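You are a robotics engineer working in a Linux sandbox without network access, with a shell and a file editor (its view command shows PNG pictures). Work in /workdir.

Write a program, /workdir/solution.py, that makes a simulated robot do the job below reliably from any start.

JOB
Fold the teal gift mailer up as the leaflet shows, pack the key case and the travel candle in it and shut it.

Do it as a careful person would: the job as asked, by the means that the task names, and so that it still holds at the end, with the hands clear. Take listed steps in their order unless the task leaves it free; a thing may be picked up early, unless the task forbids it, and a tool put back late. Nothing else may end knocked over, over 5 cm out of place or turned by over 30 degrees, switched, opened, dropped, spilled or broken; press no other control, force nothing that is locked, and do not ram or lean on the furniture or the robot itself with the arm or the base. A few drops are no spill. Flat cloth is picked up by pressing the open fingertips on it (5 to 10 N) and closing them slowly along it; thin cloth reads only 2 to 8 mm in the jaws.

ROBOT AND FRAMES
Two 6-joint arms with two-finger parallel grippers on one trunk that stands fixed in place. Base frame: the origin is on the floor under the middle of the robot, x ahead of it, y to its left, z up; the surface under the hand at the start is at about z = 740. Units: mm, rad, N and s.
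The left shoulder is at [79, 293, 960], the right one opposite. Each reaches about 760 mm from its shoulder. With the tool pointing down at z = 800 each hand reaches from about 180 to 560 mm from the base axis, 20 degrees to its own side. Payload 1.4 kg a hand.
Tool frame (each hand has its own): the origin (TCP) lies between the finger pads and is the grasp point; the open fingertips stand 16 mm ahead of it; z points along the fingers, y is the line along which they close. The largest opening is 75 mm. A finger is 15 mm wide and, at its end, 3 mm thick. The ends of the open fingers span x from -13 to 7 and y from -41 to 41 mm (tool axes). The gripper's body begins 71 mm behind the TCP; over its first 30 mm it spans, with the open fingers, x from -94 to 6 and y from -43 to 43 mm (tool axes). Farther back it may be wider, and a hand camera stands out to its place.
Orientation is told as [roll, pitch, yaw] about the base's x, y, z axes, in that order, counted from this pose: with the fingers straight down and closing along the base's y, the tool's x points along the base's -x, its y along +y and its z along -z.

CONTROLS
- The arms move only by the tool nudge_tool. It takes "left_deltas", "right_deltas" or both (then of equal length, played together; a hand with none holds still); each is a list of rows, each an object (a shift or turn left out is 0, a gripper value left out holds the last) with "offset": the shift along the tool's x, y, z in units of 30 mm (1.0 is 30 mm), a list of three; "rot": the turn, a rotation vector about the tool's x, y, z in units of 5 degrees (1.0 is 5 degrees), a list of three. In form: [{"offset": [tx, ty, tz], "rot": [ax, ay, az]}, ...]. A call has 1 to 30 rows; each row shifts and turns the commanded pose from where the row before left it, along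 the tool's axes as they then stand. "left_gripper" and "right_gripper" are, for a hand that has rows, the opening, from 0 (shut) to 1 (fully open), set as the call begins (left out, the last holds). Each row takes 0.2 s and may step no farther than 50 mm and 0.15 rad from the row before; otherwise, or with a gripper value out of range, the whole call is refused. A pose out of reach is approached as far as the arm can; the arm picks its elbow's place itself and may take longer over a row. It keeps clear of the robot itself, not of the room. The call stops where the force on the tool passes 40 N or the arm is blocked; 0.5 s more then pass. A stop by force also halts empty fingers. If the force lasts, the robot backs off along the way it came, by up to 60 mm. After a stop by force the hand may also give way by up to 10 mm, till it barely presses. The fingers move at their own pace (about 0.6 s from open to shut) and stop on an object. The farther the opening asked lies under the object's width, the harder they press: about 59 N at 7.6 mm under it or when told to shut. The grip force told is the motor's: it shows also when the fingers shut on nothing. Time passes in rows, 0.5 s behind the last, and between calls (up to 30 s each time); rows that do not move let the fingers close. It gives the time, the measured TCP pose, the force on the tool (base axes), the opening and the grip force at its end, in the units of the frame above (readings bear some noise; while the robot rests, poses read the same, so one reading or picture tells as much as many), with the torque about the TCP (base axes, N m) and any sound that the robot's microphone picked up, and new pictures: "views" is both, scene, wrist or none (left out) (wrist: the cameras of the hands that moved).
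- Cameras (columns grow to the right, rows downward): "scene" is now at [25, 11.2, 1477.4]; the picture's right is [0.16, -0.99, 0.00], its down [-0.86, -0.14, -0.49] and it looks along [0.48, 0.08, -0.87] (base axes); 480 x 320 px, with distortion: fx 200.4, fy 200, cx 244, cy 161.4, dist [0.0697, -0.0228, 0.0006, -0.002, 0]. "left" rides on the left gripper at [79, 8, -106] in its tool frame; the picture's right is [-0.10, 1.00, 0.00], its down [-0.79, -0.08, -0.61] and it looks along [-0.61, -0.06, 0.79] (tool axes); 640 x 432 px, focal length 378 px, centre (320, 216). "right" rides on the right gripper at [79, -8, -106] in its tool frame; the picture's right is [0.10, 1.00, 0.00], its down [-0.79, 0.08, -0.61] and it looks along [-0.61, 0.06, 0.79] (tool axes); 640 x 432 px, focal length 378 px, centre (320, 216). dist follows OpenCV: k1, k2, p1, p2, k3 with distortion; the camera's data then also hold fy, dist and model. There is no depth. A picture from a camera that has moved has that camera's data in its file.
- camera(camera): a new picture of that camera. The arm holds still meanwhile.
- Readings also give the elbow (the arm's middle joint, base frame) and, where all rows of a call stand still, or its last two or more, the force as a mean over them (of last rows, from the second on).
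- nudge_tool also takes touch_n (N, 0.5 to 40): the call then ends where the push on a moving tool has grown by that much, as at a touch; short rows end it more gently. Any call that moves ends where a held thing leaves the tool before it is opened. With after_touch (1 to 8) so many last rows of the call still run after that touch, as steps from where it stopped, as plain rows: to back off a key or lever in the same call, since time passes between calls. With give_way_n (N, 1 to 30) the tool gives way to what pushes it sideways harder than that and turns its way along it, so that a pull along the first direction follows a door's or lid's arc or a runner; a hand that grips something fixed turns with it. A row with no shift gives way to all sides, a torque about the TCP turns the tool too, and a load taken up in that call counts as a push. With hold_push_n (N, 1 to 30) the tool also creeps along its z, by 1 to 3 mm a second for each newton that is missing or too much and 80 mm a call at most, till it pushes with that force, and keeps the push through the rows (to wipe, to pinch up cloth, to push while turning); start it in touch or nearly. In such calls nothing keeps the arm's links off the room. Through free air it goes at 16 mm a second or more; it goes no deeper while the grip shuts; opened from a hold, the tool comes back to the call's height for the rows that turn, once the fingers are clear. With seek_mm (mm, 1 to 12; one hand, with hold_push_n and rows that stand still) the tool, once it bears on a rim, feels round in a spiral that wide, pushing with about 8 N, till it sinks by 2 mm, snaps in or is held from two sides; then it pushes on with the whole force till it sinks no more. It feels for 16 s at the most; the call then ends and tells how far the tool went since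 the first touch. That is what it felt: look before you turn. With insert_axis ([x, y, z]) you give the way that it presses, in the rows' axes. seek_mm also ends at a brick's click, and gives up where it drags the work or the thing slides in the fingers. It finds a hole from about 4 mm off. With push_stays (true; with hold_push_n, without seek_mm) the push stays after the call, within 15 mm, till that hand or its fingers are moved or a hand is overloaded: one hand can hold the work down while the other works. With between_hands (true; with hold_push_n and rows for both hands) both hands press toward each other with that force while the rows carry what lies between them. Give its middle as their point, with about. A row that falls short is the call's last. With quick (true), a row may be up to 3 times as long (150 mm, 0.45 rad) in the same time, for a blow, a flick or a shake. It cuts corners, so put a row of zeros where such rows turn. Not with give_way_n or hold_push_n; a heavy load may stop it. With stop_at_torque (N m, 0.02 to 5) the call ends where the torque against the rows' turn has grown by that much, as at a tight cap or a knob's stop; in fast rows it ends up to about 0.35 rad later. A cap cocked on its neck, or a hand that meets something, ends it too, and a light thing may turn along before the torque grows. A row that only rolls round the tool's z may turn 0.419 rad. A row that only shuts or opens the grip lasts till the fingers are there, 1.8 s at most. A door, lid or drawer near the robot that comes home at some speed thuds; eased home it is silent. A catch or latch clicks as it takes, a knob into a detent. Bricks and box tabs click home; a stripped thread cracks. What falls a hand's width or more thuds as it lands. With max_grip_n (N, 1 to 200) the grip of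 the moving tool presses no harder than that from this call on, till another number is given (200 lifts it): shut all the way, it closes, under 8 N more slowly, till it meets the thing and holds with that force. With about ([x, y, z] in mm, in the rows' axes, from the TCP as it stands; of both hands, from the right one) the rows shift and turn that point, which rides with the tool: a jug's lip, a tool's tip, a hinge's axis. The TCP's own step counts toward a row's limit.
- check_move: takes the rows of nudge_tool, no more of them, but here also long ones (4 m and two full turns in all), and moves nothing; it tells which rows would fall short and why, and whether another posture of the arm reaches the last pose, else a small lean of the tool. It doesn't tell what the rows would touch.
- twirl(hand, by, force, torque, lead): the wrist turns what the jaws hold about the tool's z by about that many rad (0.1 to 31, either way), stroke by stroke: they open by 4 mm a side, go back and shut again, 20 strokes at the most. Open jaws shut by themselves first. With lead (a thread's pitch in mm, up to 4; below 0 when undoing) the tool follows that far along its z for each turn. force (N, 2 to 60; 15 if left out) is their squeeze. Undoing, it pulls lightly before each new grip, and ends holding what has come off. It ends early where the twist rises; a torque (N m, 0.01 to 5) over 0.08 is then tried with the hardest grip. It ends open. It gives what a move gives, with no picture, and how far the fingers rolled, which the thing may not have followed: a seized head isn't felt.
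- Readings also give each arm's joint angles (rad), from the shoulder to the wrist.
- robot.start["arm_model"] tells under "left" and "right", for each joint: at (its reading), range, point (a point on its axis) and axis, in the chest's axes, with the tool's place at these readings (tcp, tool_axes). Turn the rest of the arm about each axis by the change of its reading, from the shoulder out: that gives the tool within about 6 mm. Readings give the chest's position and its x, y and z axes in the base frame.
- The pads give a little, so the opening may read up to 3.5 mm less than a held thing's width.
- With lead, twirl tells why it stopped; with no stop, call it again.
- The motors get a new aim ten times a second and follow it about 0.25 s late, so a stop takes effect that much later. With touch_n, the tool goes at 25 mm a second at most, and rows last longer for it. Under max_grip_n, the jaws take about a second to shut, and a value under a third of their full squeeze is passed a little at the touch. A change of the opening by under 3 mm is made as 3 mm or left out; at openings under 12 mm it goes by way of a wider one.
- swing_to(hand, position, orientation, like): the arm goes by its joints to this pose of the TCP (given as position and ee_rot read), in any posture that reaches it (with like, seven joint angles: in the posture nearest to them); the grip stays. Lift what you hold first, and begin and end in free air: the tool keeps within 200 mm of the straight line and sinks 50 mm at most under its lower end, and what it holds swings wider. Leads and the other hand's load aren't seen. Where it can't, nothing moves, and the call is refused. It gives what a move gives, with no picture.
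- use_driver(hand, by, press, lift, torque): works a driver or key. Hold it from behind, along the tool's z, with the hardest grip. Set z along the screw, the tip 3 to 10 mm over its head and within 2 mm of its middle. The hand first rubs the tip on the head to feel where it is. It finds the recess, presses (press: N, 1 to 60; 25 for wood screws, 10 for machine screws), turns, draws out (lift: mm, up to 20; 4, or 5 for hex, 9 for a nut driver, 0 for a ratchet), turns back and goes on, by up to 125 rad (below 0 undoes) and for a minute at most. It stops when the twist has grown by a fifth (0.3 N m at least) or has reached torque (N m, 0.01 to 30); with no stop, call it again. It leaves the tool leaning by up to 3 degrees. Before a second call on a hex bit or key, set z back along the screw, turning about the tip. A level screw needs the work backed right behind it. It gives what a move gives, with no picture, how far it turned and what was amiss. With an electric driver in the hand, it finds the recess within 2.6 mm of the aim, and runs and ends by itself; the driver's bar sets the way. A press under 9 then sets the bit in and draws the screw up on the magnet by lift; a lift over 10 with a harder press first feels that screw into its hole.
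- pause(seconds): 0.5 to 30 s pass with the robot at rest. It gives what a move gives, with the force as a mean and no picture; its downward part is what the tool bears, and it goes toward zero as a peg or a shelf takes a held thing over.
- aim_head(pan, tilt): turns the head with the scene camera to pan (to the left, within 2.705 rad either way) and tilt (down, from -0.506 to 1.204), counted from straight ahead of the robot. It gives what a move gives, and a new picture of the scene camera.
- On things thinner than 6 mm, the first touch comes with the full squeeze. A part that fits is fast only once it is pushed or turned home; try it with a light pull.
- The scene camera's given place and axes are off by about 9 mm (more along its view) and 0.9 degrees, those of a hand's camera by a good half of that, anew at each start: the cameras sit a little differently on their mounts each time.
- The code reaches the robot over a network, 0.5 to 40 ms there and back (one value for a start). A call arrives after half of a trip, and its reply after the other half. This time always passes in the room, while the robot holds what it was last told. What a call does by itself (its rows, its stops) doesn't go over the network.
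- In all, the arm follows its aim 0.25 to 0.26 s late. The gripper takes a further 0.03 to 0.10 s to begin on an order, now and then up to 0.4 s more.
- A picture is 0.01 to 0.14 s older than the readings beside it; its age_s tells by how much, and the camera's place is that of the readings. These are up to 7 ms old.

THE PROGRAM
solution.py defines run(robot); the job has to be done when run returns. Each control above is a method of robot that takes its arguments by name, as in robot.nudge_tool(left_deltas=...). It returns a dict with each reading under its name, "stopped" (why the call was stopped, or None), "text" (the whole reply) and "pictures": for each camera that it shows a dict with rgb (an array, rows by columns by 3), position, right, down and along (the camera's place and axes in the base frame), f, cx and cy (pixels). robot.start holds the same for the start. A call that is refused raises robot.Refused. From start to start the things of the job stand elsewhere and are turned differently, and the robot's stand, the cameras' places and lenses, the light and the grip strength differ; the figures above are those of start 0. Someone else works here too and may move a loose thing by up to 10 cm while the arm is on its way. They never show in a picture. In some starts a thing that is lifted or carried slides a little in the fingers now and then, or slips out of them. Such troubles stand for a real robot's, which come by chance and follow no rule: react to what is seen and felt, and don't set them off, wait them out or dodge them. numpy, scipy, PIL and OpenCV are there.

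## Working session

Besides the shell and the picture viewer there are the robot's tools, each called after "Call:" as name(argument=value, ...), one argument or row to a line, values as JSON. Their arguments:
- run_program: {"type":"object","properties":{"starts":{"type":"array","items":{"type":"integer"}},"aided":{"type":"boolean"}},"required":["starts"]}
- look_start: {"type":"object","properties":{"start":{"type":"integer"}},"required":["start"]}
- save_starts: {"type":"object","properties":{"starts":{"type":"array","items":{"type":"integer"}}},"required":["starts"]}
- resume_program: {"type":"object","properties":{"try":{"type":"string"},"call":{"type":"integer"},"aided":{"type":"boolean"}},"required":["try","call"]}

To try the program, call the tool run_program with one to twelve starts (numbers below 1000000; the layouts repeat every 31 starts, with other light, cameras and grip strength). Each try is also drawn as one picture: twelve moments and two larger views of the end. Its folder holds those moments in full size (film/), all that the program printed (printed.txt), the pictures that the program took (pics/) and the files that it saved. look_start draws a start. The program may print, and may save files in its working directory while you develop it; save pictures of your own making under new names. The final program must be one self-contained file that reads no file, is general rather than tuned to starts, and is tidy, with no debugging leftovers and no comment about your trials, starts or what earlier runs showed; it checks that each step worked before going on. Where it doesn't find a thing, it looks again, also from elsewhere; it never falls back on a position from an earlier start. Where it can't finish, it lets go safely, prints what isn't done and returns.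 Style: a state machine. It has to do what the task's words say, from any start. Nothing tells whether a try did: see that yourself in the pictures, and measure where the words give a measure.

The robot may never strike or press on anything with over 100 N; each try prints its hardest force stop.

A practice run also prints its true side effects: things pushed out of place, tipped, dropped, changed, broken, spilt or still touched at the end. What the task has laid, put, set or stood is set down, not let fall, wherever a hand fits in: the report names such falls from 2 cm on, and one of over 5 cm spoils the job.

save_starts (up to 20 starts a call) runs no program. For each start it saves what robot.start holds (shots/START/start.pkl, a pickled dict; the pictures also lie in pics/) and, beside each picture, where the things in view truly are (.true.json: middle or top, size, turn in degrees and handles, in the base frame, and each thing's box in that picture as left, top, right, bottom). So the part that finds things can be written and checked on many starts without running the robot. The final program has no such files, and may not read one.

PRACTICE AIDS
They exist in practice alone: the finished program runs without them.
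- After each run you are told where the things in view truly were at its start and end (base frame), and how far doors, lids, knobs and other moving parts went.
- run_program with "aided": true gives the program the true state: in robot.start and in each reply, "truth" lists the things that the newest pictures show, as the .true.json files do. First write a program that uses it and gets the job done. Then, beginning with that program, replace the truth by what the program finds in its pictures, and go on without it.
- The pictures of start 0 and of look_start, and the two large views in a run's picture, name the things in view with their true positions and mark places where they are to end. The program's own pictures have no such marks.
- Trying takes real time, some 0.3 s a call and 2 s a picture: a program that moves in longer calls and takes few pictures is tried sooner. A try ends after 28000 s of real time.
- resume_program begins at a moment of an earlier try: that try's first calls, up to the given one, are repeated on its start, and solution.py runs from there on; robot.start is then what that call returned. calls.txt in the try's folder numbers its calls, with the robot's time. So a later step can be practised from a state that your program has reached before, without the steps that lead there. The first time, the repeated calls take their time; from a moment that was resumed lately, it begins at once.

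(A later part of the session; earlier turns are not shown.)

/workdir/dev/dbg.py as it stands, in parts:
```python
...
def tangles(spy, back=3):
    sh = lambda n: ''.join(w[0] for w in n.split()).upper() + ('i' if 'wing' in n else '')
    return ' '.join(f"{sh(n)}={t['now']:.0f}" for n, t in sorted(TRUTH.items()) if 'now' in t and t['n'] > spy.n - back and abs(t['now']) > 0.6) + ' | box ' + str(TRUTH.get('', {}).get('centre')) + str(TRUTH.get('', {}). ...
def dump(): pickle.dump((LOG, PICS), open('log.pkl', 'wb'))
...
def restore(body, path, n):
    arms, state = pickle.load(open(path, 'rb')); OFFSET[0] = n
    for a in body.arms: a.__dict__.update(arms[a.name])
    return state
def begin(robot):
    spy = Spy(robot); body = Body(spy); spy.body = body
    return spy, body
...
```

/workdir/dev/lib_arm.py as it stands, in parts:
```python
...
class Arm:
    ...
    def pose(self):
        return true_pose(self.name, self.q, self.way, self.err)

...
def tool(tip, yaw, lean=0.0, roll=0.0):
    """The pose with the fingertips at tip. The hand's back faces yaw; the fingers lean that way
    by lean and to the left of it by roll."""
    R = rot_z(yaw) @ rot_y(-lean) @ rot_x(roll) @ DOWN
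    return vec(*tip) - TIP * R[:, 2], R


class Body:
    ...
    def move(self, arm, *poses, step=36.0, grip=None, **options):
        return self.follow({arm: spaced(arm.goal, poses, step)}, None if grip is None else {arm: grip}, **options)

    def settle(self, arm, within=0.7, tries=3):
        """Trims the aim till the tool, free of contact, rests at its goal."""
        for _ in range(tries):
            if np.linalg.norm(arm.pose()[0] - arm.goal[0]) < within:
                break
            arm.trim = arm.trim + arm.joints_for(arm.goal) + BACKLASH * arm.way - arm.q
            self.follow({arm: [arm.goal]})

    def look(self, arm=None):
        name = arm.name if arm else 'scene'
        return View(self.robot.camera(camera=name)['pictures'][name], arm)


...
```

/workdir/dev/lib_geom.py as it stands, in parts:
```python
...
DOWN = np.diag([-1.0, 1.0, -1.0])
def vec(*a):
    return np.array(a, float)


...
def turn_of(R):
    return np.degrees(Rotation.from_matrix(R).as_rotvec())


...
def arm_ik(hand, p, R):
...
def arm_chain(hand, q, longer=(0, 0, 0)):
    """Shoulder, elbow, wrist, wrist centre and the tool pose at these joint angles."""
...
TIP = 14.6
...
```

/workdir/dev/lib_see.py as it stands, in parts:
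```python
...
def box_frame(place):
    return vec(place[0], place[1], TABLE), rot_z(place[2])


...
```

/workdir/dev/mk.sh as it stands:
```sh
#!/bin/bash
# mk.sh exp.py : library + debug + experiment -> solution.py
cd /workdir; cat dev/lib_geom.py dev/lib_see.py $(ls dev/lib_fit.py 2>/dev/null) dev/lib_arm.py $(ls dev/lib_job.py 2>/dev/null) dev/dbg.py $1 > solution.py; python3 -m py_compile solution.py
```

```bash
cd /workdir; cat dev/lib_see.py
```

```text
# ---------------------------------------------------------------- pictures

class View:
    """A picture with its camera. Hand cameras are placed by the arm's calibration."""

    def __init__(self, picture, arm=None):
        self.rgb = picture['rgb']
        self.f = vec(picture['f'], picture.get('fy', picture['f']))
        self.centre = vec(picture['cx'], picture['cy'])
        self.dist = np.array(picture.get('dist', np.zeros(5)), float)
        self.arm = arm
        self.pos = np.array(picture['position'], float)
        self.axes = np.stack([picture['right'], picture['down'], picture['along']], 1)
        if arm:
            self.q, self.way, self.width = arm.q.copy(), arm.way.copy(), arm.width
            self.pos, self.axes = arm.camera_pose(self.q, self.way)
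        image = self.rgb.astype(np.float32)
        bright = image.reshape(-1, 3)[::7]
        bright = bright[bright[:, 0] >= np.percentile(bright[:, 0], 93)].mean(0)
        self.image = image / bright
        self.grey = self.image.mean(-1)
        self.teal = (self.image[..., 1] + self.image[..., 2]) / 2 - self.image[..., 0]
        self.hue = self.teal / (self.grey + 0.03)

    def project(self, points, pos=None, axes=None):
        local = (points - (self.pos if pos is None else pos)) @ (self.axes if axes is None else axes)
        uv = local[..., :2] / np.maximum(local[..., 2:], 5.0)
        if self.dist.any():
            r2 = np.minimum((uv ** 2).sum(-1, keepdims=True), 3.5)
            uv = uv * (1 + r2 * (self.dist[0] + r2 * self.dist[1]))
        return uv * self.f + self.centre

    def sample(self, layer, uv):
        return map_coordinates(layer, [uv[..., 1], uv[..., 0]], order=1, cval=np.nan)

    def top_view(self, layer, grid):
        """The layer as it lies on a grid of points in the room; NaN outside the picture."""
        uv = self.project(grid).astype(np.float32)
        return cv2.remap(layer, uv[..., 0], uv[..., 1], cv2.INTER_LINEAR, borderValue=(np.nan,) * 3)


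def plane_grid(centre, half, step, z):
    line = np.arange(-half, half + 0.1, step)
    x, y = np.meshgrid(centre[0] + line, centre[1] + line)
    return np.stack([x, y, np.full_like(x, z)], -1)


def image_normals(view, points, tangents, pos, axes):
    uv = view.project(points, pos, axes)
    t = unit(view.project(points + 0.1 * tangents, pos, axes) - uv)
    return uv, np.c_[-t[:, 1], t[:, 0]]


def find_steps(view, layer, uv, normals, radius):
    """Along each normal: where the layer rises most, by how much, and the point's offsets."""
    s = np.arange(-radius - 2, radius + 2.1, 0.5)
    values = view.sample(layer, uv[:, None] + normals[:, None] * s[:, None])
    rise = np.nan_to_num(values[:, 4:] - values[:, :-4])
    k = rise.argmax(1)
    inside = (k > 0) & (k < rise.shape[1] - 1)
    k, i = np.clip(k, 1, rise.shape[1] - 2), np.arange(len(k))
    a, b, c = rise[i, k - 1], rise[i, k], rise[i, k + 1]
    offset = s[k + 2] + 0.25 * np.clip((c - a) / (2 * b - a - c + 1e-9), -1, 1)
    return uv + normals * offset[:, None], b * inside


def robust_step(residual, size, scale, spread, so_far):
    """One damped Gauss-Newton step; gives the step, the information matrix and the residuals."""
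    r = residual(np.zeros(size))
    J = np.stack([(residual(0.01 * e) - r) / 0.01 for e in np.eye(size)], 1)
    step = np.zeros(size)
    for _ in range(4):
        w = 1 / (scale ** 2 + (r + J @ step) ** 2)
        info = (J.T * w) @ J
        step = np.linalg.solve(info + np.diag(spread ** -2.0), -(J.T * w) @ r - so_far / spread ** 2)
    return step, info, r + J @ step


def fit_mount(hand, views):
    """Where the camera sits on the hand, from the fingers' outline. None if they don't show clearly."""
    nominal = vec(79.47, 7.72 * SIDE[hand], -105.76)
    x, spread = np.zeros(6), vec(4, 4, 4, 0.5, 0.5, 0.5)

    def mount(x):
        return nominal + x[:3], turn(x[3:]) @ MOUNT_AXES[hand]

    for radius in (45, 35, 25, 15, 8, 4, 3, 3):
        found = []
        for view in views:
            points, tangents = [], []
            for s in (1, -1):
                edge = (FINGER_EDGE + (0, view.width / 2, 0)) * (1, s, 1)
                for a, b, n in zip(edge[:-1], edge[1:], (0, 14, 10, 2, 6, 14)):
                    points += [a + (b - a) * (k + 1) / (n + 1) for k in range(n)]
                    tangents += [s * unit(b - a)] * n
            points = np.array(points)
            uv, normals = image_normals(view, points, np.array(tangents), *mount(x))
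            at, rise = find_steps(view, view.image[..., 1], uv, normals, radius)
            good = (rise > 0.1) & (view.sample(view.image[..., 1], at - 2 * normals) < 0.42)
            found.append((view, points[good], normals[good], at[good]))
        step, _, r = robust_step(lambda d: np.concatenate(
            [((v.project(p, *mount(x + d)) - at) * n).sum(1) for v, p, n, at in found]), 6, radius / 4, spread, x)
        x = x + step
    return mount(x) if (np.abs(r) < 1).sum() > 55 * len(views) else None


def blank_mask(step, half, yaw):
    mask = np.zeros((2 * half + 1,) * 2, np.uint8)
    for _, _, _, outline in PANELS.values():
        cv2.fillPoly(mask, [np.round((outline @ rot_z(yaw)[:2, :2].T / step + half) * 8).astype(np.int32)], 1, shift=3)
    return mask


def search_blank(view, centre, within, yaws, step=4.0):
    """The flat blank's (x, y, yaw) near centre that fits the picture best, and the share of it in view."""
    half = int(290 / step)
    grid = plane_grid(centre, half * step + step * np.ceil(within / step), step, TABLE + CARD)
    hue, grey = view.top_view(view.hue, grid), view.top_view(view.grey, grid)
    teal = hue > 0.4
    vote = teal.astype(np.float32) - ((hue < 0.2) & (grey > 0.55))
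    best = None
    for yaw in yaws:
        mask = blank_mask(step, half, yaw)
        rim = cv2.dilate(mask, np.ones((7, 7), np.uint8)) - mask
        _, score, _, (i, j) = cv2.minMaxLoc(cv2.matchTemplate(vote, mask.astype(np.float32) - rim, cv2.TM_CCORR))
        if best is None or score > best[0]:
            seen = (teal[j:j + len(mask), i:i + len(mask)] * mask).sum() / mask.sum()
            best = (score, vec(*grid[j + half, i + half, :2], yaw), seen)
    return best[1], best[2]


def blank_rim():
    """Points on the flat blank's rim that have open table beside them, with the rim's direction."""
    mask, points, tangents = blank_mask(0.5, 600, 0), [], []
    for _, _, _, outline in PANELS.values():
        for a, b in zip(outline, np.roll(outline, -1, 0)):
            length, t = np.linalg.norm(b - a), unit(b - a)
            for d in np.arange(1.5, length - 1.4, 2.5):
                beside = np.round((a + t * d + np.outer((1.5, 5), (t[1], -t[0]))) * 2 + 600).astype(int)
                if not mask[beside[:, 1], beside[:, 0]].any() and not (abs(a[0]) > 210 and abs(a[1] + t[1] * d) < 12):
                    points.append((*(a + t * d), CARD))
                    tangents.append((*t, 0))
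    return np.array(points), np.array(tangents)


RIM = blank_rim()


def box_frame(place):
    return vec(place[0], place[1], TABLE), rot_z(place[2])


def camera_over_blank(view, place, radii=(24, 16, 10, 6, 4, 3, 3)):
    """The camera's pose in the flat blank's frame and its information matrix, or None."""
    origin, axes = box_frame(place)
    pos, R = axes.T @ (view.pos - origin), axes.T @ view.axes
    x, spread = np.zeros(6), vec(25, 25, 15, 5, 5, 5)
    level = np.percentile(view.teal[view.hue > 0.4], 60) if (view.hue > 0.4).sum() > 500 else 1.0
    for radius in radii:
        uv, normals = image_normals(view, *RIM, pos + x[:3], turn(x[3:]) @ R)
        at, rise = find_steps(view, -view.teal, uv, normals, radius)
        good = (rise > 0.35 * level) & (view.sample(view.hue, at - 3 * normals) > 0.35) \
            & (view.sample(view.grey, at + 5 * normals) > 0.45)
        if good.sum() < 40:
            return None
        step, info, r = robust_step(lambda d: ((view.project(RIM[0][good], pos + (x + d)[:3], turn((x + d)[3:]) @ R)
                                                - at[good]) * normals[good]).sum(1), 6, radius / 4, spread, x)
        x = x + step
    if (np.abs(r) < 1).sum() < max(50, 0.7 * len(r)):
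        return None
    return pos + x[:3], turn(x[3:]) @ R, info
```

```bash
cd /workdir; cat dev/lib_arm.py; cat dev/dbg.py; cat dev/e2.py; cat dev/show.py
```

```text
# ---------------------------------------------------------------- moving

class Failure(Exception):
    """A step did not work out."""


JOINT_LAG = np.radians([0.22, 0.65, 0.5, 0.3, 0.28, 0.3])


class Arm:
    """One arm: its readings, its calibration and the aim that it was last given."""

    def __init__(self, name, reply):
        self.name, self.side = name, SIDE[name]
        self.err = ERROR_MEAN.copy()
        self.mount = vec(79.47, 7.72 * self.side, -105.76), MOUNT_AXES[name]
        self.way, self.trim = np.zeros(6), np.zeros(6)
        self.update(reply)
        self.sent = self.read
        self.goal = self.pose()

    def update(self, reply):
        n = self.name
        self.read = vec(*reply[n + '_position']), Rotation.from_euler('xyz', reply[n + '_ee_rot']).as_matrix() @ DOWN
        self.q = arm_ik(n, *self.read)
        self.width, self.force = reply[n + '_width'], vec(*reply[n + '_contact_force'])

    def pose(self):
        return true_pose(self.name, self.q, self.way, self.err)

    def tip(self):
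        p, R = self.pose()
        return p + TIP * R[:, 2]

    def camera_pose(self, q, way, err=None):
        p, R = true_pose(self.name, q, way, self.err if err is None else err)
        return p + R @ self.mount[0], R @ self.mount[1]

    def joints_for(self, pose):
        """The joint readings at which the tool truly has this pose."""
        p, R = pose
        for _ in range(3):
            at = true_pose(self.name, arm_ik(self.name, p, R), 0.0, self.err)
            p, R = p + pose[0] - at[0], pose[1] @ at[1].T @ R
        return arm_ik(self.name, p, R)

    def reaches(self, poses, margin=0.05):
        joints = np.array([self.joints_for(pose) for pose in poses])
        return bool((joints > JOINT_LOW + margin).all() and (joints < JOINT_HIGH - margin).all())

    def rows(self, poses):
        """Rows for nudge_tool that lead through these true poses."""
        rows, q = [], self.joints_for(self.goal)
        for pose in poses:
            before, q = q, self.joints_for(pose)
            self.way = np.clip(self.way + (q - before) / 0.004, -1, 1)
            self.q_sent = q + self.trim + (JOINT_LAG + BACKLASH) * self.way
            p, R = arm_chain(self.name, self.q_sent)[-1]
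            rows.append({'offset': (self.sent[1].T @ (p - self.sent[0]) / 30).tolist(),
                         'rot': (turn_of(self.sent[1].T @ R) / 5).tolist()})
            self.sent, self.goal = (p, R), pose
        return rows


def spaced(start, poses, step, turn_step=6.5):
    """The path from start through poses, cut into rows."""
    path = []
    for pose in poses:
        n = max(np.linalg.norm(pose[0] - start[0]) / step, np.linalg.norm(turn_of(start[1].T @ pose[1])) / turn_step)
        n = max(1, int(np.ceil(n - 1e-6)))
        path += [blend(start, pose, (k + 1) / n) for k in range(n)]
        start = pose
    return path


def tool(tip, yaw, lean=0.0, roll=0.0):
    """The pose with the fingertips at tip. The hand's back faces yaw; the fingers lean that way
    by lean and to the left of it by roll."""
    R = rot_z(yaw) @ rot_y(-lean) @ rot_x(roll) @ DOWN
    return vec(*tip) - TIP * R[:, 2], R


class Body:
    """Both arms and the cameras."""

    def __init__(self, robot):
        self.robot = robot
        self.left, self.right = Arm('left', robot.start), Arm('right', robot.start)
        self.arms = (self.left, self.right)
        self.reply = robot.start

    def note(self, reply):
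        self.reply = reply
        for arm in self.arms:
            arm.update(reply)
        return reply

    def follow(self, paths, grips=None, **options):
        """Plays the paths {arm: one true pose a row} together."""
        count = max(len(path) for path in paths.values())
        for arm, path in paths.items():
            if not arm.reaches(path, 0.0):
                raise Failure('the %s hand does not reach %s' % (arm.name, np.round(path[-1][0])))
        for first in range(0, count, 30):
            call = {arm.name + '_deltas': arm.rows((path + path[-1:] * count)[first:min(count, first + 30)])
                    for arm, path in paths.items()}
            call.update({arm.name + '_gripper': float(np.clip(w / 75.0, 0, 1)) for arm, w in (grips or {}).items()})
            reply = self.note(self.robot.nudge_tool(**call, **options))
            if reply['stopped'] or 'out of reach' in reply['text']:
                for arm in paths:
                    arm.sent, arm.goal = arm.read, arm.pose()
                print('STOP', reply['stopped'], [l for l in reply['text'].split('\n') if 'reach' in l])
                return reply['stopped'] or 'out of reach'
        return None

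    def move(self, arm, *poses, step=36.0, grip=None, **options):
        return self.follow({arm: spaced(arm.goal, poses, step)}, None if grip is None else {arm: grip}, **options)

    def settle(self, arm, within=0.7, tries=3):
        """Trims the aim till the tool, free of contact, rests at its goal."""
        for _ in range(tries):
            if np.linalg.norm(arm.pose()[0] - arm.goal[0]) < within:
                break
            arm.trim = arm.trim + arm.joints_for(arm.goal) + BACKLASH * arm.way - arm.q
            self.follow({arm: [arm.goal]})

    def look(self, arm=None):
        name = arm.name if arm else 'scene'
        return View(self.robot.camera(camera=name)['pictures'][name], arm)


# ---------------------------------------------------------------- calibration

def calibrate(sightings, place, guess):
    """Fits both arms' errors and the blank's place to the camera poses seen over the flat blank."""
    arms = list({view.arm: 0 for view, _ in sightings})
    n = len(ERROR_MEAN)
    weights = [np.linalg.cholesky(np.linalg.inv(np.linalg.inv(info + 1e-3 * np.eye(6)) * 2
                                                + np.diag(vec(0.4, 0.4, 0.4, 0.12, 0.12, 0.12) ** 2))).T
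               for _, (_, _, info) in sightings]

    def residual(x):
        origin, axes = box_frame(x[:3])
        errs = {arm: x[3 + n * k:3 + n * (k + 1)] for k, arm in enumerate(arms)}
        r = [(x[:3] - guess) / (25, 25, 4)] + [(e - ERROR_MEAN) / ERROR_SPREAD for e in errs.values()]
        for (view, (pos, R, _)), weight in zip(sightings, weights):
            p, A = view.arm.camera_pose(view.q, view.way, errs[view.arm])
            r.append(weight @ np.r_[axes.T @ (p - origin) - pos, turn_of(axes.T @ A @ R.T)])
        return np.concatenate(r)

    fit = least_squares(residual, np.concatenate([place] + [arm.err for arm in arms]), loss='soft_l1', f_scale=3, max_nfev=8)
    for k, arm in enumerate(arms):
        arm.err = fit.x[3 + n * k:3 + n * (k + 1)]
        arm.goal = true_pose(arm.name, arm_ik(arm.name, *arm.sent) - arm.trim - (JOINT_LAG + BACKLASH) * arm.way, 0.0, arm.err)
    return fit.x[:3], fit.fun[3 + n * len(arms):].reshape(-1, 6)


# ---------------------------------------------------------------- development only
import pickle, os
np.set_printoptions(precision=1, suppress=True, linewidth=170)
LOG = []; PICS = []; TRUTH = {}
class Spy:
    def __init__(s, robot):
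        s.r = robot; s.start = robot.start; s.Refused = robot.Refused; s.n = 0; s.body = None; s.eat(robot.start)
    def eat(s, r):
        for t in r.get('truth') or []: TRUTH[t['name'].replace('teal gift mailer', '').strip()] = dict(t, n=s.n)
    def __getattr__(s, name):
        def call(**kw):
            r = getattr(s.r, name)(**kw); s.n += 1; s.eat(r)
            e = dict(n=s.n, name=name, reply={k: v for k, v in r.items() if k != 'pictures'})
            if s.body: e['arms'] = {a.name: dict(sent=a.sent, goal=a.goal, way=a.way.copy(), trim=a.trim.copy(), err=a.err.copy(), mount=a.mount, q=a.q, width=a.width) for a in s.body.arms}
            e['kw'] = kw; LOG.append(e)
            for c, p in (r.get('pictures') or {}).items(): PICS.append(dict(p, cam=c, log=len(LOG) - 1, n=s.n))
            return r
        return call
def tangles(spy, back=3):
    sh = lambda n: ''.join(w[0] for w in n.split()).upper() + ('i' if 'wing' in n else '')
    return ' '.join(f"{sh(n)}={t['now']:.0f}" for n, t in sorted(TRUTH.items()) if 'now' in t and t['n'] > spy.n - back and abs(t['now']) > 0.6) + ' | box ' + str(TRUTH.get('', {}).get('centre')) + str(TRUTH.get('', {}).get('yaw'))
def dump(): pickle.dump((LOG, PICS), open('log.pkl', 'wb'))
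def checkpoint(spy, state, name):
    arms = {a.name: {k: v for k, v in a.__dict__.items()} for a in spy.body.arms}
    pickle.dump((arms, state), open(f'ck_{name}.pkl', 'wb')); print('CHECKPOINT', name, 'call', spy.n + OFFSET[0])
OFFSET = [0]
def restore(body, path, n):
    arms, state = pickle.load(open(path, 'rb')); OFFSET[0] = n
    for a in body.arms: a.__dict__.update(arms[a.name])
    return state
def begin(robot):
    spy = Spy(robot); body = Body(spy); spy.body = body
    return spy, body
def quick_cal(body):
    body.follow({a: spaced(a.goal, [tool((330, 440 * a.side, 880), 0)], 36) for a in body.arms})
    guess, _ = search_blank(body.look(), (430, -30), 260, np.arange(-180, 180, 5)); place = guess
    for a in body.arms: a.mount = fit_mount(a.name, [body.look(a)])
    S = []
    for a in body.arms:
        s = a.side
        for k, (dx, dy, z, yaw, lean, roll) in enumerate([(-20, 70, 870, 50, 5, 0), (20, 20, 810, 20, 15, -20), (0, 30, 800, 90, 0, 10), (-10, -20, 830, 70, 25, -10), (-50, 60, 790, 0, 0, 10), (0, 30, 820, 100, 15, -15)]):
            body.move(a, tool((place[0] + dx - 20, place[1] + s * dy, z), -s * yaw, lean, s * roll))
            v = body.look(a)
            pl = search_blank(v, place, 40, place[2] + np.arange(-12, 13, 2))[0] if k == 0 else place
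            r = camera_over_blank(v, pl)
            if r: S.append((v, r)); place, res = calibrate(S, place, guess)
            else: print('no fit', a.name, k)
        body.move(a, tool((330, 300 * a.side, 880), 0))
    print('place', place, 'res', res.std(0), [a.err[:6] for a in body.arms])
    return place
def run(robot):
    spy, b = begin(robot)
    try:
        place = restore(b, '/workdir/runs/009_start3/ck_cal.pkl', 30)
        L, R = b.left, b.right
        o, A = box_frame(place); W = lambda x, y, z: o + A @ vec(x, y, z); Y = place[2] + 90
        H = lambda z: tool(W(-50, 0, z), Y - 90, 15, 0)
        b.move(L, H(40), grip=75); b.move(L, H(8), step=10); b.settle(L)
        b.move(L, H(-25), step=5)
        for w, roll in [(0, 8), (75, 15), (75, 30)]:
            off = vec(0, -w / 2 - (2.5 if w else -2.5), TIP)
            def P(x, z):
                Rm = tool((0, 0, 0), Y, 0, roll)[1]; return W(x, 22, z) - Rm @ off, Rm
            def loc():
                p, Rm = R.pose(); return A.T @ (p + Rm @ off - o)
            b.move(R, P(220, 40), grip=w); b.move(R, P(218, 8), step=10); b.settle(R)
            b.move(R, P(218, -6), step=3); print(w, roll, 'down', loc(), R.force)
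            def rep(n, pic=0):
                if pic: b.look(R)
                print(n, loc(), A.T @ R.force, tangles(spy, 1) if pic else '')
            b.move(R, P(197, -6), step=3); rep('pushed', 1)
            for z in (-2, 2, 5, 8, 12, 18):
                b.move(R, P(197, z), step=2); rep(z, z > 4)
            b.move(R, P(225, 18), P(225, 40), step=10); rep('off', 1)
    finally: dump()
import sys,glob,cv2,numpy as np,os
# usage: show.py RUN idx,idx.. [cols] [scale]   (indices into pics taken after the start; 'all')
run=sorted(glob.glob(f'runs/{sys.argv[1]}*'))[-1] if sys.argv[1]!='last' else sorted(glob.glob('runs/*'),key=lambda s:int(os.path.basename(s).split('_')[0]))[-1]
fs=sorted([f for f in glob.glob(run+'/pics/*.png') if not os.path.basename(f).startswith('000')],key=lambda f:(int(os.path.basename(f).split('_')[0]),f))
a=sys.argv[2]
idx=range(len(fs)) if a=='all' else (range(len(fs))[slice(*[int(x) if x else None for x in a.split(':')])] if ':' in a else [int(i) for i in a.split(',')])
cols=int(sys.argv[3]) if len(sys.argv)>3 else 2;sc=float(sys.argv[4]) if len(sys.argv)>4 else 1
W,H=int(640*sc),int(432*sc);ims=[]
for i in idx:
    im=cv2.imread(fs[i])
    if 'scene' in fs[i]: pass
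    im=cv2.resize(im,(W,H),interpolation=cv2.INTER_AREA if sc<1 and 'scene' not in fs[i] else cv2.INTER_CUBIC)
    im=(255*(im/255.)**0.75).astype('uint8')
    cv2.putText(im,f'{i}:'+os.path.basename(fs[i])[:-4],(3,14),0,0.5,(0,0,255),1);ims.append(im)
while len(ims)%cols:ims.append(np.zeros((H,W,3),'uint8'))
cv2.imwrite('v/a.png',np.vstack([np.hstack(ims[i:i+cols]) for i in range(0,len(ims),cols)]));print(run,len(fs))
```

```bash
cd /workdir; ls runs; ls runs/012_start3 runs/012_start3/film; cat runs/012_start3/printed.txt; ls start0/pics; ls v
```

```text
002_start1
004_start7
005_start7
006_start11
007_start1
007_start11
007_start29
007_start3
008_start11
009_start3
010_start3
011_start3
012_start3
runs/012_start3:
calls.txt
film
film.png
log.pkl
pics
printed.txt
solution.py

runs/012_start3/film:
00_41s.png
01_49s.png
02_55s.png
03_60s.png
04_66s.png
05_72s.png
06_72s.png
07_77s.png
08_83s.png
09_89s.png
10_95s.png
11_99s.png
0 8 down [217.   20.3   1.3] [-3.6  0.1  5.2]
pushed [215.5  20.3   0.9] [ 3.5 -3.   6.3]  | box [376.0, -16.0, 741.0]-82.0
-2 [210.9  20.8   1.5] [4.  1.2 0.1] 
2 [211.   20.3   2. ] [ 4.1 -1.8 -1.1] 
5 [211.   20.7   2.2] [ 3.2  0.2 -2. ]  | box [376.0, -16.0, 741.0]-82.0
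8 [210.7  21.2   5.6] [ 3.5  4.1 -2.6] ROW=1 RWT=1 | box [376.0, -16.0, 741.0]-82.0
12 [210.7  21.2   8.9] [ 1.9  0.7 -2.6] RIW=1 ROW=2 RWT=1 | box [376.0, -16.0, 741.0]-82.0
18 [202.7  23.9  17.1] [ 0.1 -0.5 -3.1] RIW=1 RWT=1 | box [376.0, -16.0, 741.0]-82.0
off [227.   24.8  38.7] [-0.  -0.9 -2. ] RIW=1 RWT=1 | box [376.0, -16.0, 741.0]-82.0
75 15 down [217.9  20.1   0.8] [-3.9 -1.2  3.3]
pushed [213.1  20.    0.6] [ 4.6 -1.8  3.5] RIW=1 RWT=1 | box [376.0, -16.0, 741.0]-82.0
-2 [213.   20.3   1. ] [ 2.3 -3.5 -0.4] 
2 [212.9  20.3   2.3] [ 4.  -0.9 -1.3] 
5 [213.   20.4   4.9] [ 3.1 -0.4 -2.4] RIW=1 ROW=2 RWT=1 | box [376.0, -16.0, 741.0]-82.0
8 [212.8  20.5   7.8] [ 4.1 -0.6 -2.3] RIW=1 ROW=3 RWT=2 | box [376.0, -16.0, 741.0]-82.0
12 [212.5  20.3  11.5] [ 2.5 -1.6 -1.9] RIW=2 ROW=4 RWT=2 | box [376.0, -16.0, 741.0]-82.0
18 [211.7  20.3  17.3] [ 3.5 -1.1 -2.1] RIW=3 ROW=6 RWT=4 | box [376.0, -16.0, 741.0]-82.0
off [227.6  24.8  41.3] [-0.6  1.4 -1.7] RIW=1 RWT=1 | box [376.0, -16.0, 741.0]-82.0
75 30 down [216.9  22.7   0.7] [-1.7 -1.1  3.8]
pushed [213.4  23.7   0.9] [5.1 0.  2.9] RIW=1 RWT=1 | box [376.0, -16.0, 741.0]-82.0
-2 [213.5  23.7   1.1] [5.2 1.4 0.4] 
2 [213.4  23.5   1.3] [ 5.2  0.  -1.2] 
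5 [213.6  23.9   1.7] [ 4.8  3.  -3.2] RIW=1 RWT=1 | box [376.0, -16.0, 741.0]-82.0
8 [213.3  23.4   5.2] [ 5.2 -0.2 -2.6] RIW=1 ROW=2 RWT=1 | box [376.0, -16.0, 741.0]-82.0
12 [213.2  23.6   9.7] [ 4.8 -0.3 -2.5] RIW=2 ROW=3 RWT=2 | box [376.0, -16.0, 741.0]-82.0
18 [209.7  25.2  16.8] [ 3.3  4.  -2.9] RIW=4 ROW=6 RWT=4 | box [376.0, -16.0, 741.0]-81.0
off [225.4  26.5  39.5] [-0.2 -1.8 -2.5] RIW=1 | box [376.0, -16.0, 741.0]-81.0
000_left.json
000_left.png
000_right.json
000_right.png
000_scene.json
000_scene.png
a.png
b.png
cal.pkl
mounts.pkl
sheet0.png
sheet1.png
```

View /workdir/start0/pics/000_scene.png

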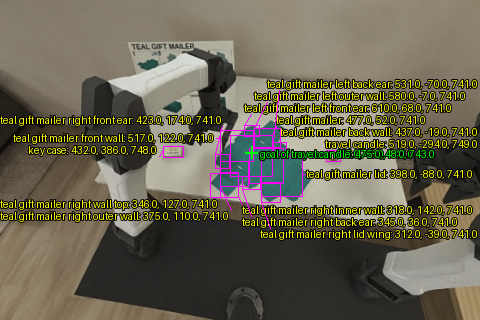

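```bash
cd /workdir; ls shots/0 shots/0/pics; python3 -c "
import json,glob
f=glob.glob('shots/0/pics/*scene.true.json')[0]
d=json.load(open(f))
d=d if isinstance(d,list) else d.get('things',d)
for t in d: print(json.dumps(t))
"
```

```text
shots/0:
pics
start.pkl

shots/0/pics:
000_left.json
000_left.png
000_left.true.json
000_right.json
000_right.png
000_right.true.json
000_scene.json
000_scene.png
000_scene.true.json
{"name": "teal gift mailer", "centre": [477.0, 52.0, 741.0], "size": [176.0, 103.0, 3.0], "yaw": 150.0, "tilt": 0, "foot_top_z": [740.0, 743.0], "box": [230, 135, 272, 176]}
{"name": "key case", "centre": [432.0, 386.0, 748.0], "size": [75.0, 45.0, 17.0], "yaw": -79.0, "tilt": 0, "foot_top_z": [740.0, 757.0], "box": [163, 146, 183, 157]}
{"name": "teal gift mailer inside", "top": [475.0, 48.0, 743.0], "size": [132.0, 76.0], "yaw": 150.0}
{"name": "travel candle", "centre": [519.0, -294.0, 749.0], "size": [49.0, 49.0, 18.0], "yaw": 9.0, "tilt": 0, "foot_top_z": [740.0, 758.0], "box": [326, 150, 340, 161]}
{"name": "teal gift mailer right wall top", "centre": [346.0, 127.0, 741.0], "moves": "turns", "axis": [0.5, 0.87, 0.0], "pivot": [349.0, 125.0, 741.0], "now": -0.0, "shut_open": [90.0, 0.0], "box": [220, 172, 238, 186]}
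{"name": "teal gift mailer right inner wall", "centre": [318.0, 142.0, 741.0], "handles": [[300.0, 153.0, 741.0]], "moves": "turns", "axis": [0.5, 0.87, 0.0], "pivot": [343.0, 128.0, 741.0], "now": -0.0, "shut_open": [90.0, 0.0], "box": [210, 173, 238, 197]}
{"name": "teal gift mailer right front ear", "centre": [423.0, 174.0, 741.0], "handles": [[407.0, 179.0, 741.0]], "moves": "turns", "axis": [0.5, 0.87, 0.0], "pivot": [444.0, 165.0, 741.0], "now": -0.0, "shut_open": [90.0, 0.0], "box": [215, 154, 229, 168]}
{"name": "teal gift mailer right outer wall", "centre": [375.0, 110.0, 741.0], "moves": "turns", "axis": [0.5, 0.87, 0.0], "pivot": [401.0, 96.0, 741.0], "now": -0.0, "shut_open": [90.0, 0.0], "box": [220, 161, 248, 186]}
{"name": "teal gift mailer right back ear", "centre": [345.0, 36.0, 741.0], "handles": [[332.0, 48.0, 741.0]], "moves": "turns", "axis": [0.5, 0.87, 0.0], "pivot": [363.0, 23.0, 741.0], "now": 0.0, "shut_open": [90.0, 0.0], "box": [242, 176, 260, 189]}
{"name": "teal gift mailer front wall", "centre": [517.0, 122.0, 741.0], "moves": "turns", "axis": [0.87, -0.5, 0.0], "pivot": [503.0, 97.0, 741.0], "now": 0.0, "shut_open": [90.0, 0.0], "box": [220, 130, 253, 161]}
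{"name": "teal gift mailer back wall", "centre": [437.0, -19.0, 741.0], "moves": "turns", "axis": [-0.87, 0.5, 0.0], "pivot": [452.0, 7.0, 741.0], "now": -0.0, "shut_open": [90.0, 0.0], "box": [249, 148, 283, 183]}
{"name": "teal gift mailer right lid wing", "centre": [312.0, -39.0, 741.0], "handles": [[289.0, -38.0, 741.0]], "moves": "turns", "axis": [0.5, 0.87, 0.0], "pivot": [332.0, -48.0, 741.0], "now": 0.0, "shut_open": [90.0, 0.0], "box": [261, 182, 280, 202]}
{"name": "teal gift mailer lid", "centre": [398.0, -88.0, 741.0], "moves": "turns", "axis": [-0.87, 0.5, 0.0], "pivot": [423.0, -44.0, 741.0], "now": -0.0, "shut_open": [90.0, 0.0], "box": [261, 156, 302, 196]}
{"name": "teal gift mailer left front ear", "centre": [610.0, 68.0, 741.0], "handles": [[623.0, 56.0, 741.0]], "moves": "turns", "axis": [-0.5, -0.87, 0.0], "pivot": [591.0, 81.0, 741.0], "now": -0.0, "shut_open": [90.0, 0.0], "box": [244, 125, 259, 136]}
{"name": "teal gift mailer left outer wall", "centre": [580.0, -7.0, 741.0], "moves": "turns", "axis": [-0.5, -0.87, 0.0], "pivot": [554.0, 8.0, 741.0], "now": -0.0, "shut_open": [90.0, 0.0], "box": [254, 128, 280, 147]}
{"name": "teal gift mailer left back ear", "centre": [531.0, -70.0, 741.0], "handles": [[548.0, -76.0, 741.0]], "moves": "turns", "axis": [-0.5, -0.87, 0.0], "pivot": [511.0, -61.0, 741.0], "now": 0.0, "shut_open": [90.0, 0.0], "box": [273, 142, 286, 154]}
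```

View /workdir/runs/012_start3/film.png

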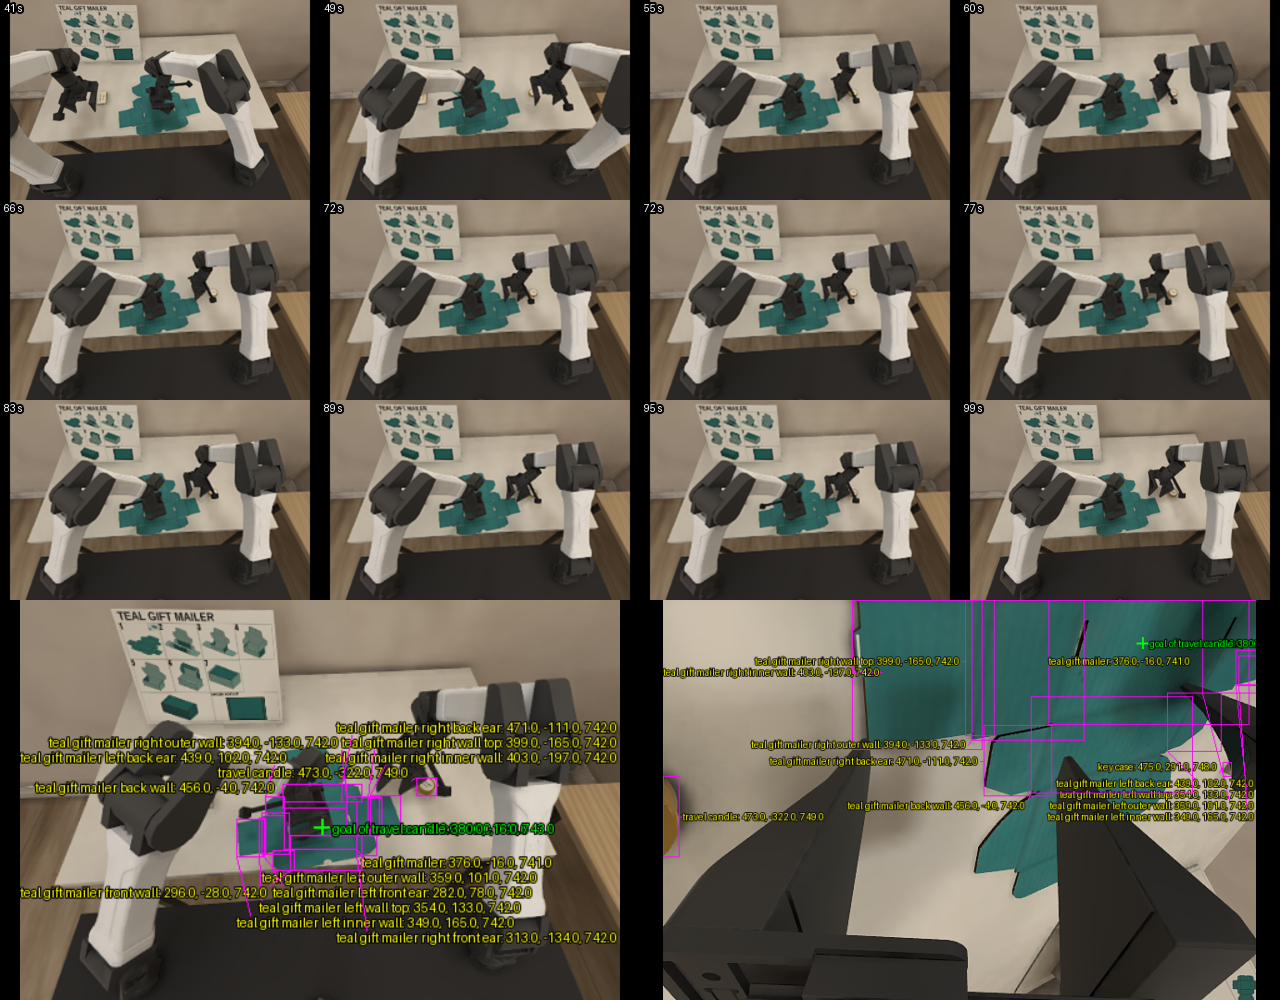

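```bash
cd /workdir; cat > dev/e3.py <<'EOF'
def run(robot):
    spy, b = begin(robot)
    try:
        place = restore(b, '/workdir/runs/009_start3/ck_cal.pkl', 30)
        L, R = b.left, b.right
        o, A = box_frame(place); W = lambda x, y, z: o + A @ vec(x, y, z); Y = place[2] + 90
        H = lambda z: tool(W(-62, 20, z), Y - 90, 28, 0)
        b.move(L, H(40), grip=60); b.move(L, H(8), step=10); b.settle(L)
        b.move(L, H(-25), step=5)
        w = 32
        off = vec(0, 0, TIP)
        def P(y, z, roll=15):
            Rm = tool((0, 0, 0), Y + 90, 20, -roll)[1]
            return W(55, y, z) - Rm @ (off + vec(0, w / 2, 0)), Rm
        def loc():
            p, Rm = R.pose(); return A.T @ (p + Rm @ (off + vec(0, w / 2, 0)) - o)
        def rep(n, pic=0):
            if pic: b.look(R); b.look()
            print(n, loc(), A.T @ R.force, tangles(spy, 2) if pic else '')
        def C(th, r, roll=15): return P(-51.5 - r * np.cos(np.radians(th)), 1.3 + r * np.sin(np.radians(th)), roll)
        b.move(R, P(-117, 60), grip=w); b.move(R, P(-117, 10), step=10); b.settle(R)
        b.move(R, P(-117, -5), step=3); rep('down')
        b.move(R, P(-96, -5), step=3); rep('pushed', 1)
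        for z in (3, 8, 14, 20):
            b.move(R, P(-96, z), step=2); rep(z, z > 10)
        for th in (35, 50, 70, 90):
            b.move(R, C(th, 45), step=3); rep(('th', th), 1)
        for th in (90, 110, 130):
            b.move(R, C(90, 45, 5), C(th, 45, 0), step=5); rep(('th', th), 1)
            b.move(R, C(90, 45, 5), C(70, 45), P(-105, 42), step=8); rep('off', 1)
        for k in range(2):
            spy.pause(seconds=15); rep('wait', 1)
    finally: dump()
EOF
dev/mk.sh dev/e3.py
```

```text
(no output)
```

Call:
resume_program(
  try="runs/009_start3",
  call=30,
  aided=true,
)

```text
start 3: the program ran to its end; ended at 123 s after 56 calls; force stops 0; side effects: gift is still touched; gift back is still touched; picture: runs/013_start3/film.png
truly, at the start (base frame, mm): teal gift mailer middle [376.0, -16.0, 741.0], turned -82.0 degrees; key case middle [475.0, 291.0, 748.0], turned -176.0 degrees; teal gift mailer inside top [380.0, -15.0, 743.0], turned -82.0 degrees; travel candle middle [473.0, -322.0, 749.0], turned -135.0 degrees; teal gift mailer left outer wall middle [359.0, 101.0, 741.0], turned to -0.0 degrees (shut 90.0, open 0.0); teal gift mailer left wall top middle [354.0, 133.0, 741.0], turned to -0.0 degrees (shut 90.0, open 0.0); teal gift mailer left front ear middle [282.0, 79.0, 741.0], turned to -0.0 degrees (shut 90.0, open 0.0); teal gift mailer left inner wall middle [349.0, 165.0, 741.0], turned to -0.0 degrees (shut 90.0, open 0.0); teal gift mailer left back ear middle [439.0, 102.0, 741.0], turned to 0.0 degrees (shut 90.0, open 0.0); teal gift mailer front wall middle [296.0, -28.0, 741.0], turned to 0.0 degrees (shut 90.0, open 0.0); teal gift mailer back wall middle [456.0, -4.0, 741.0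], turned to -0.0 degrees (shut 90.0, open 0.0); teal gift mailer left lid wing middle [520.0, 105.0, 741.0], turned to 0.0 degrees (shut 90.0, open 0.0); teal gift mailer lid middle [535.0, 7.0, 741.0], turned to -0.0 degrees (shut 90.0, open 0.0); teal gift mailer right front ear middle [313.0, -134.0, 741.0], turned to -0.0 degrees (shut 90.0, open 0.0); teal gift mailer right outer wall middle [393.0, -133.0, 741.0], turned to -0.0 degrees (shut 90.0, open 0.0); teal gift mailer right back ear middle [470.0, -111.0, 741.0], turned to 0.0 degrees (shut 90.0, open 0.0)
truly, at the end (base frame, mm): teal gift mailer middle [380.0, -21.0, 741.0], turned -81.0 degrees; key case middle [475.0, 291.0, 748.0], turned -176.0 degrees; teal gift mailer inside top [384.0, -20.0, 743.0], turned -81.0 degrees; travel candle middle [473.0, -322.0, 749.0], turned -135.0 degrees; teal gift mailer left outer wall middle [362.0, 96.0, 742.0], turned to 0.0 degrees (shut 90.0, open 0.0); teal gift mailer left back ear middle [442.0, 98.0, 742.0], turned to 0.0 degrees (shut 90.0, open 0.0); teal gift mailer right front ear middle [317.0, -139.0, 742.0], turned to 0.0 degrees (shut 90.0, open 0.0); teal gift mailer front wall middle [300.0, -33.0, 742.0], turned to 0.0 degrees (shut 90.0, open 0.0); teal gift mailer left wall top middle [357.0, 129.0, 742.0], turned to -0.0 degrees (shut 90.0, open 0.0); teal gift mailer back wall middle [460.0, -8.0, 741.0], turned to 0.0 degrees (shut 90.0, open 0.0); teal gift mailer left front ear middle [285.0, 74.0, 742.0], turned to 0.0 degrees (shut 90.0, open 0.0); teal gift mailer left inner wall middle [352.0, 160.0, 742.0], turned to -0.0 degrees (shut 90.0, open 0.0); teal gift mailer left lid wing middle [523.0, 101.0, 742.0], turned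 to 0.0 degrees (shut 90.0, open 0.0); teal gift mailer lid middle [538.0, 4.0, 742.0], turned to -0.0 degrees (shut 90.0, open 0.0); teal gift mailer right inner wall middle [408.0, -201.0, 742.0], turned to -0.0 degrees (shut 90.0, open 0.0); teal gift mailer right lid wing middle [553.0, -93.0, 742.0], turned to 0.0 degrees (shut 90.0, open 0.0)
truly, parts that move: teal gift mailer left outer wall turns from 90 (shut) to 0 (open) degrees: -0 at the start, -0 to -0 on the way, 0 at the end; teal gift mailer left wall top turns from 90 (shut) to 0 (open) degrees: -0 at the start, -0 to -0 on the way, -0 at the end; teal gift mailer left front ear turns from 90 (shut) to 0 (open) degrees: -0 at the start, -0 to -0 on the way, 0 at the end; teal gift mailer left inner wall turns from 90 (shut) to 0 (open) degrees: -0 at the start, -0 to -0 on the way, -0 at the end; teal gift mailer left back ear turns from 90 (shut) to 0 (open) degrees: 0 at the start, 0 to 0 on the way, 0 at the end; teal gift mailer front wall turns from 90 (shut) to 0 (open) degrees: 0 at the start, 0 to 0 on the way, 0 at the end; teal gift mailer back wall turns from 90 (shut) to 0 (open) degrees: -0 at the start, -0 to -0 on the way, 0 at the end; teal gift mailer left lid wing turns from 90 (shut) to 0 (open) degrees: 0 at the start, 0 to 0 on the way, 0 at the end
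down [  54.8 -117.4    2. ] [ 3.3 -4.4 14.8] 
pushed [  54.6 -115.9    1.9] [  3.6 -10.6  18.8]  | box [378.0, -18.0, 741.0]-81.0
3 [ 52.6 -99.3   6.9] [ 0.1 -2.   0.1] 
8 [ 51.8 -93.5  10.9] [-0.7 -0.3 -1.9] 
14 [ 52.4 -91.8  17.5] [ 0.5 -0.9 -3.1]  | box [378.0, -19.0, 741.0]-81.0
20 [ 51.8 -91.4  23.9] [-0.3 -0.5 -1.9]  | box [378.0, -19.0, 741.0]-81.0
('th', 35) [ 53.3 -83.9  30.6] [-1.7 -0.4 -2.9]  | box [378.0, -19.0, 741.0]-81.0
('th', 50) [ 54.4 -75.5  40.2] [-0.3 -1.  -2. ]  | box [379.0, -19.0, 741.0]-81.0
('th', 70) [ 54.4 -62.1  46.7] [ 1.5 -5.3  1.6]  | box [379.0, -19.0, 741.0]-81.0
('th', 90) [ 55.  -46.9  50.1] [ 0.6 -3.2 -0.1]  | box [379.0, -19.0, 741.0]-81.0
('th', 90) [ 54.7 -47.1  50.1] [0.8 0.6 0. ]  | box [379.0, -19.0, 741.0]-81.0
off [  55.2 -102.    45.7] [-1.2  2.8 -1.1]  | box [379.0, -19.0, 741.0]-81.0
('th', 110) [ 55.  -32.6  46.9] [ 1.8 -6.5  0.7]  | box [379.0, -19.0, 741.0]-81.0
off [  54.6 -101.5   44.2] [-1.7  4.5 -1. ]  | box [379.0, -19.0, 741.0]-81.0
('th', 130) [ 55.2 -18.6  39.5] [ 1.1 -4.   0.5]  | box [379.0, -20.0, 741.0]-81.0
off [  54.6 -103.3   44.8] [-2.2  3.7 -2. ]  | box [379.0, -20.0, 741.0]-81.0
wait [  54.6 -103.3   44.8] [-2.2  3.7 -2. ]  | box [379.0, -20.0, 741.0]-81.0
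wait [  54.6 -103.3   44.8] [-2.2  3.7 -2. ]  | box [380.0, -21.0, 741.0]-81.0
```

```bash
cd /workdir; python3 dev/show.py last 0:4 2 1; cat runs/013_start3/printed.txt | head -5
```

```text
runs/013_start3 30
down [  54.8 -117.4    2. ] [ 3.3 -4.4 14.8] 
pushed [  54.6 -115.9    1.9] [  3.6 -10.6  18.8]  | box [378.0, -18.0, 741.0]-81.0
3 [ 52.6 -99.3   6.9] [ 0.1 -2.   0.1] 
8 [ 51.8 -93.5  10.9] [-0.7 -0.3 -1.9] 
14 [ 52.4 -91.8  17.5] [ 0.5 -0.9 -3.1]  | box [378.0, -19.0, 741.0]-81.0
```

View /workdir/v/a.png

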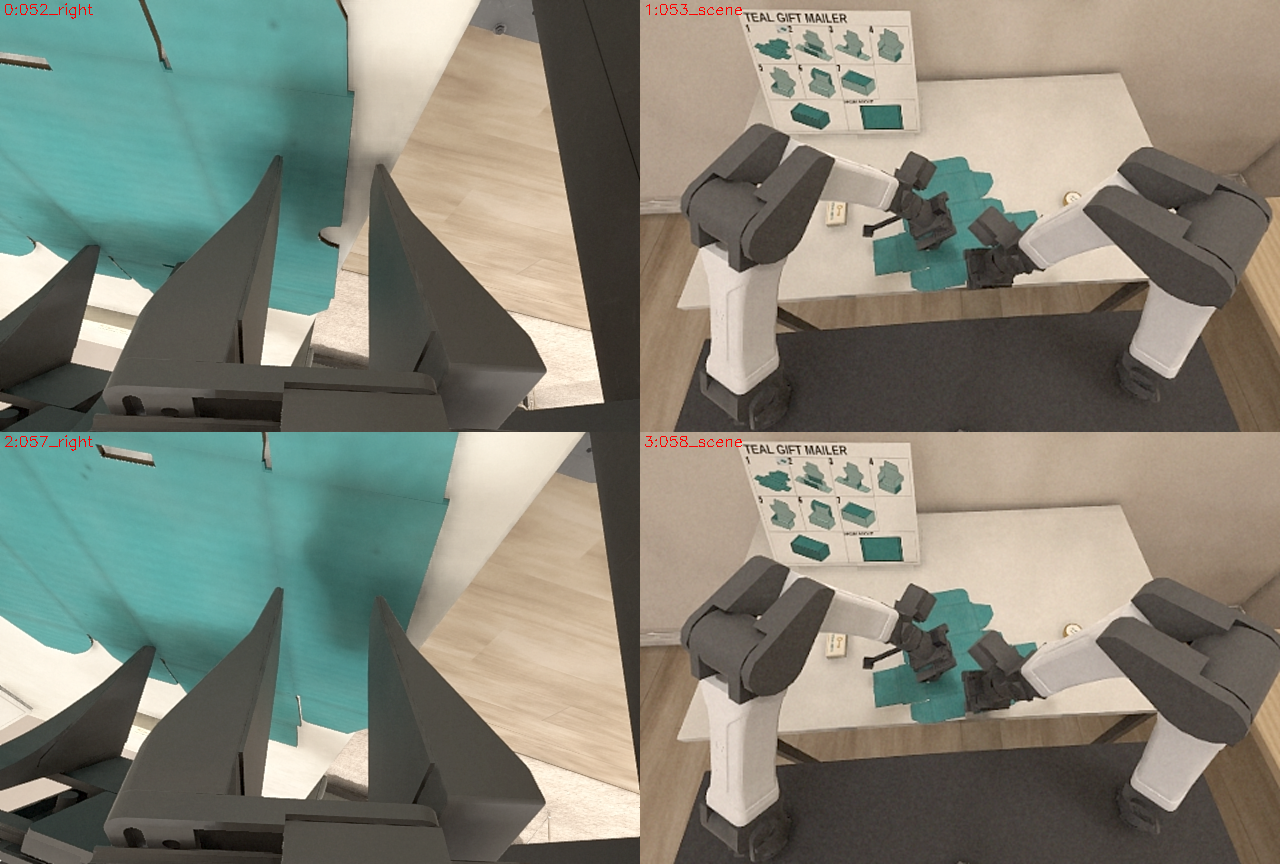

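```bash
cd /workdir; cat > dev/stiff.py <<'EOF'
import sys,pickle,glob
exec(open('dev/lib_geom.py').read())
np.set_printoptions(precision=2,suppress=True,linewidth=170)
def jac(hand,q):
    p,R=arm_chain(hand,q)[-1]; J=[]
    for e in np.eye(6):
        p2,R2=arm_chain(hand,q+1e-4*e)[-1]; J.append(np.r_[(p2-p)/1000,np.radians(turn_of(R2@R.T))]/1e-4)
    return np.array(J).T
D={'left':[],'right':[]}
for run in sys.argv[1:]:
    LOG,_=pickle.load(open(run+'/log.pkl','rb'))
    for e in LOG:
        if e['name']!='nudge_tool' or 'arms' not in e or e['reply']['stopped']: continue
        r=e['reply']
        for h in D:
            if h+'_deltas' not in e['kw']: continue
            a=e['arms'][h]
            read=vec(*r[h+'_position']),Rotation.from_euler('xyz',r[h+'_ee_rot']).as_matrix()@DOWN
            q=arm_ik(h,*read); qs=arm_ik(h,*a['sent'])
            tau=jac(h,q).T@np.r_[r[h+'_contact_force'],r[h+'_ft_torque']]
            D[h].append(np.r_[qs-q,tau,a['way']])
for h,d in D.items():
    d=np.array(d); print(h,len(d))
    for j in range(6):
        A=np.c_[d[:,j],np.ones(len(d))]; c=np.linalg.lstsq(A,-d[:,6+j],rcond=None)[0]
        print(j,'K',c,'res',np.std(A@c+d[:,6+j]).round(3),'range dq deg',np.degrees([d[:,j].min(),d[:,j].max()]), 'median |dq|',np.degrees(np.median(abs(d[:,j]))).round(2))
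EOF
python3 dev/stiff.py runs/012_start3 runs/013_start3;python3 dev/stiff.py runs/009_start3 runs/008_start11 2>&1 | tail -14
```

```text
left 6
0 K [33.1   0.15] res 0.282 range dq deg [0.08 0.33] median |dq| 0.24
1 K [84.19 -1.01] res 0.38 range dq deg [0.37 5.28] median |dq| 0.64
2 K [152.34  -1.6 ] res 0.325 range dq deg [-0.17  1.23] median |dq| 0.5
3 K [ 6.02 -0.67] res 0.542 range dq deg [-5.51 -0.15] median |dq| 0.55
4 K [36.23  0.23] res 0.131 range dq deg [-0.61  0.05] median |dq| 0.27
5 K [10.56 -0.11] res 0.103 range dq deg [-0.66  0.04] median |dq| 0.15
right 63
0 K [65.56  0.02] res 0.324 range dq deg [-0.9   1.97] median |dq| 0.28
1 K [36.05 -0.04] res 0.588 range dq deg [-1.43  2.64] median |dq| 0.81
2 K [75.53 -0.06] res 0.7 range dq deg [-1.01  0.73] median |dq| 0.39
3 K [ 7.68 -0.2 ] res 0.64 range dq deg [-5.56  0.87] median |dq| 0.47
4 K [14.53  0.08] res 0.126 range dq deg [-3.59  2.39] median |dq| 0.53
5 K [11.4   0.01] res 0.075 range dq deg [-1.98  1.27] median |dq| 0.52
left 44
0 K [-0.11 -0.02] res 0.301 range dq deg [-78.28   0.35] median |dq| 0.16
1 K [0.04 0.05] res 0.861 range dq deg [-5.05 27.96] median |dq| 0.82
2 K [ 0.08 -0.38] res 1.25 range dq deg [-44.89   5.59] median |dq| 0.72
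3 K [-0.83 -0.43] res 1.039 range dq deg [-19.75  18.13] median |dq| 0.71
4 K [0.03 0.02] res 0.133 range dq deg [-22.94   2.58] median |dq| 0.39
5 K [ 0.01 -0.03] res 0.107 range dq deg [-118.78   15.06] median |dq| 0.26
right 42
0 K [ 0.22 -0.03] res 0.208 range dq deg [-16.79   0.34] median |dq| 0.19
1 K [-0.58  0.15] res 0.787 range dq deg [-1.3  21.39] median |dq| 0.71
2 K [ 2.35 -0.08] res 0.937 range dq deg [-31.23   0.84] median |dq| 0.33
3 K [-3.3 -0.2] res 0.598 range dq deg [-1.92 23.53] median |dq| 0.39
4 K [0.05 0.02] res 0.105 range dq deg [-9.6   0.55] median |dq| 0.11
5 K [ 0.17 -0.01] res 0.097 range dq deg [-34.88   0.56] median |dq| 0.37
```

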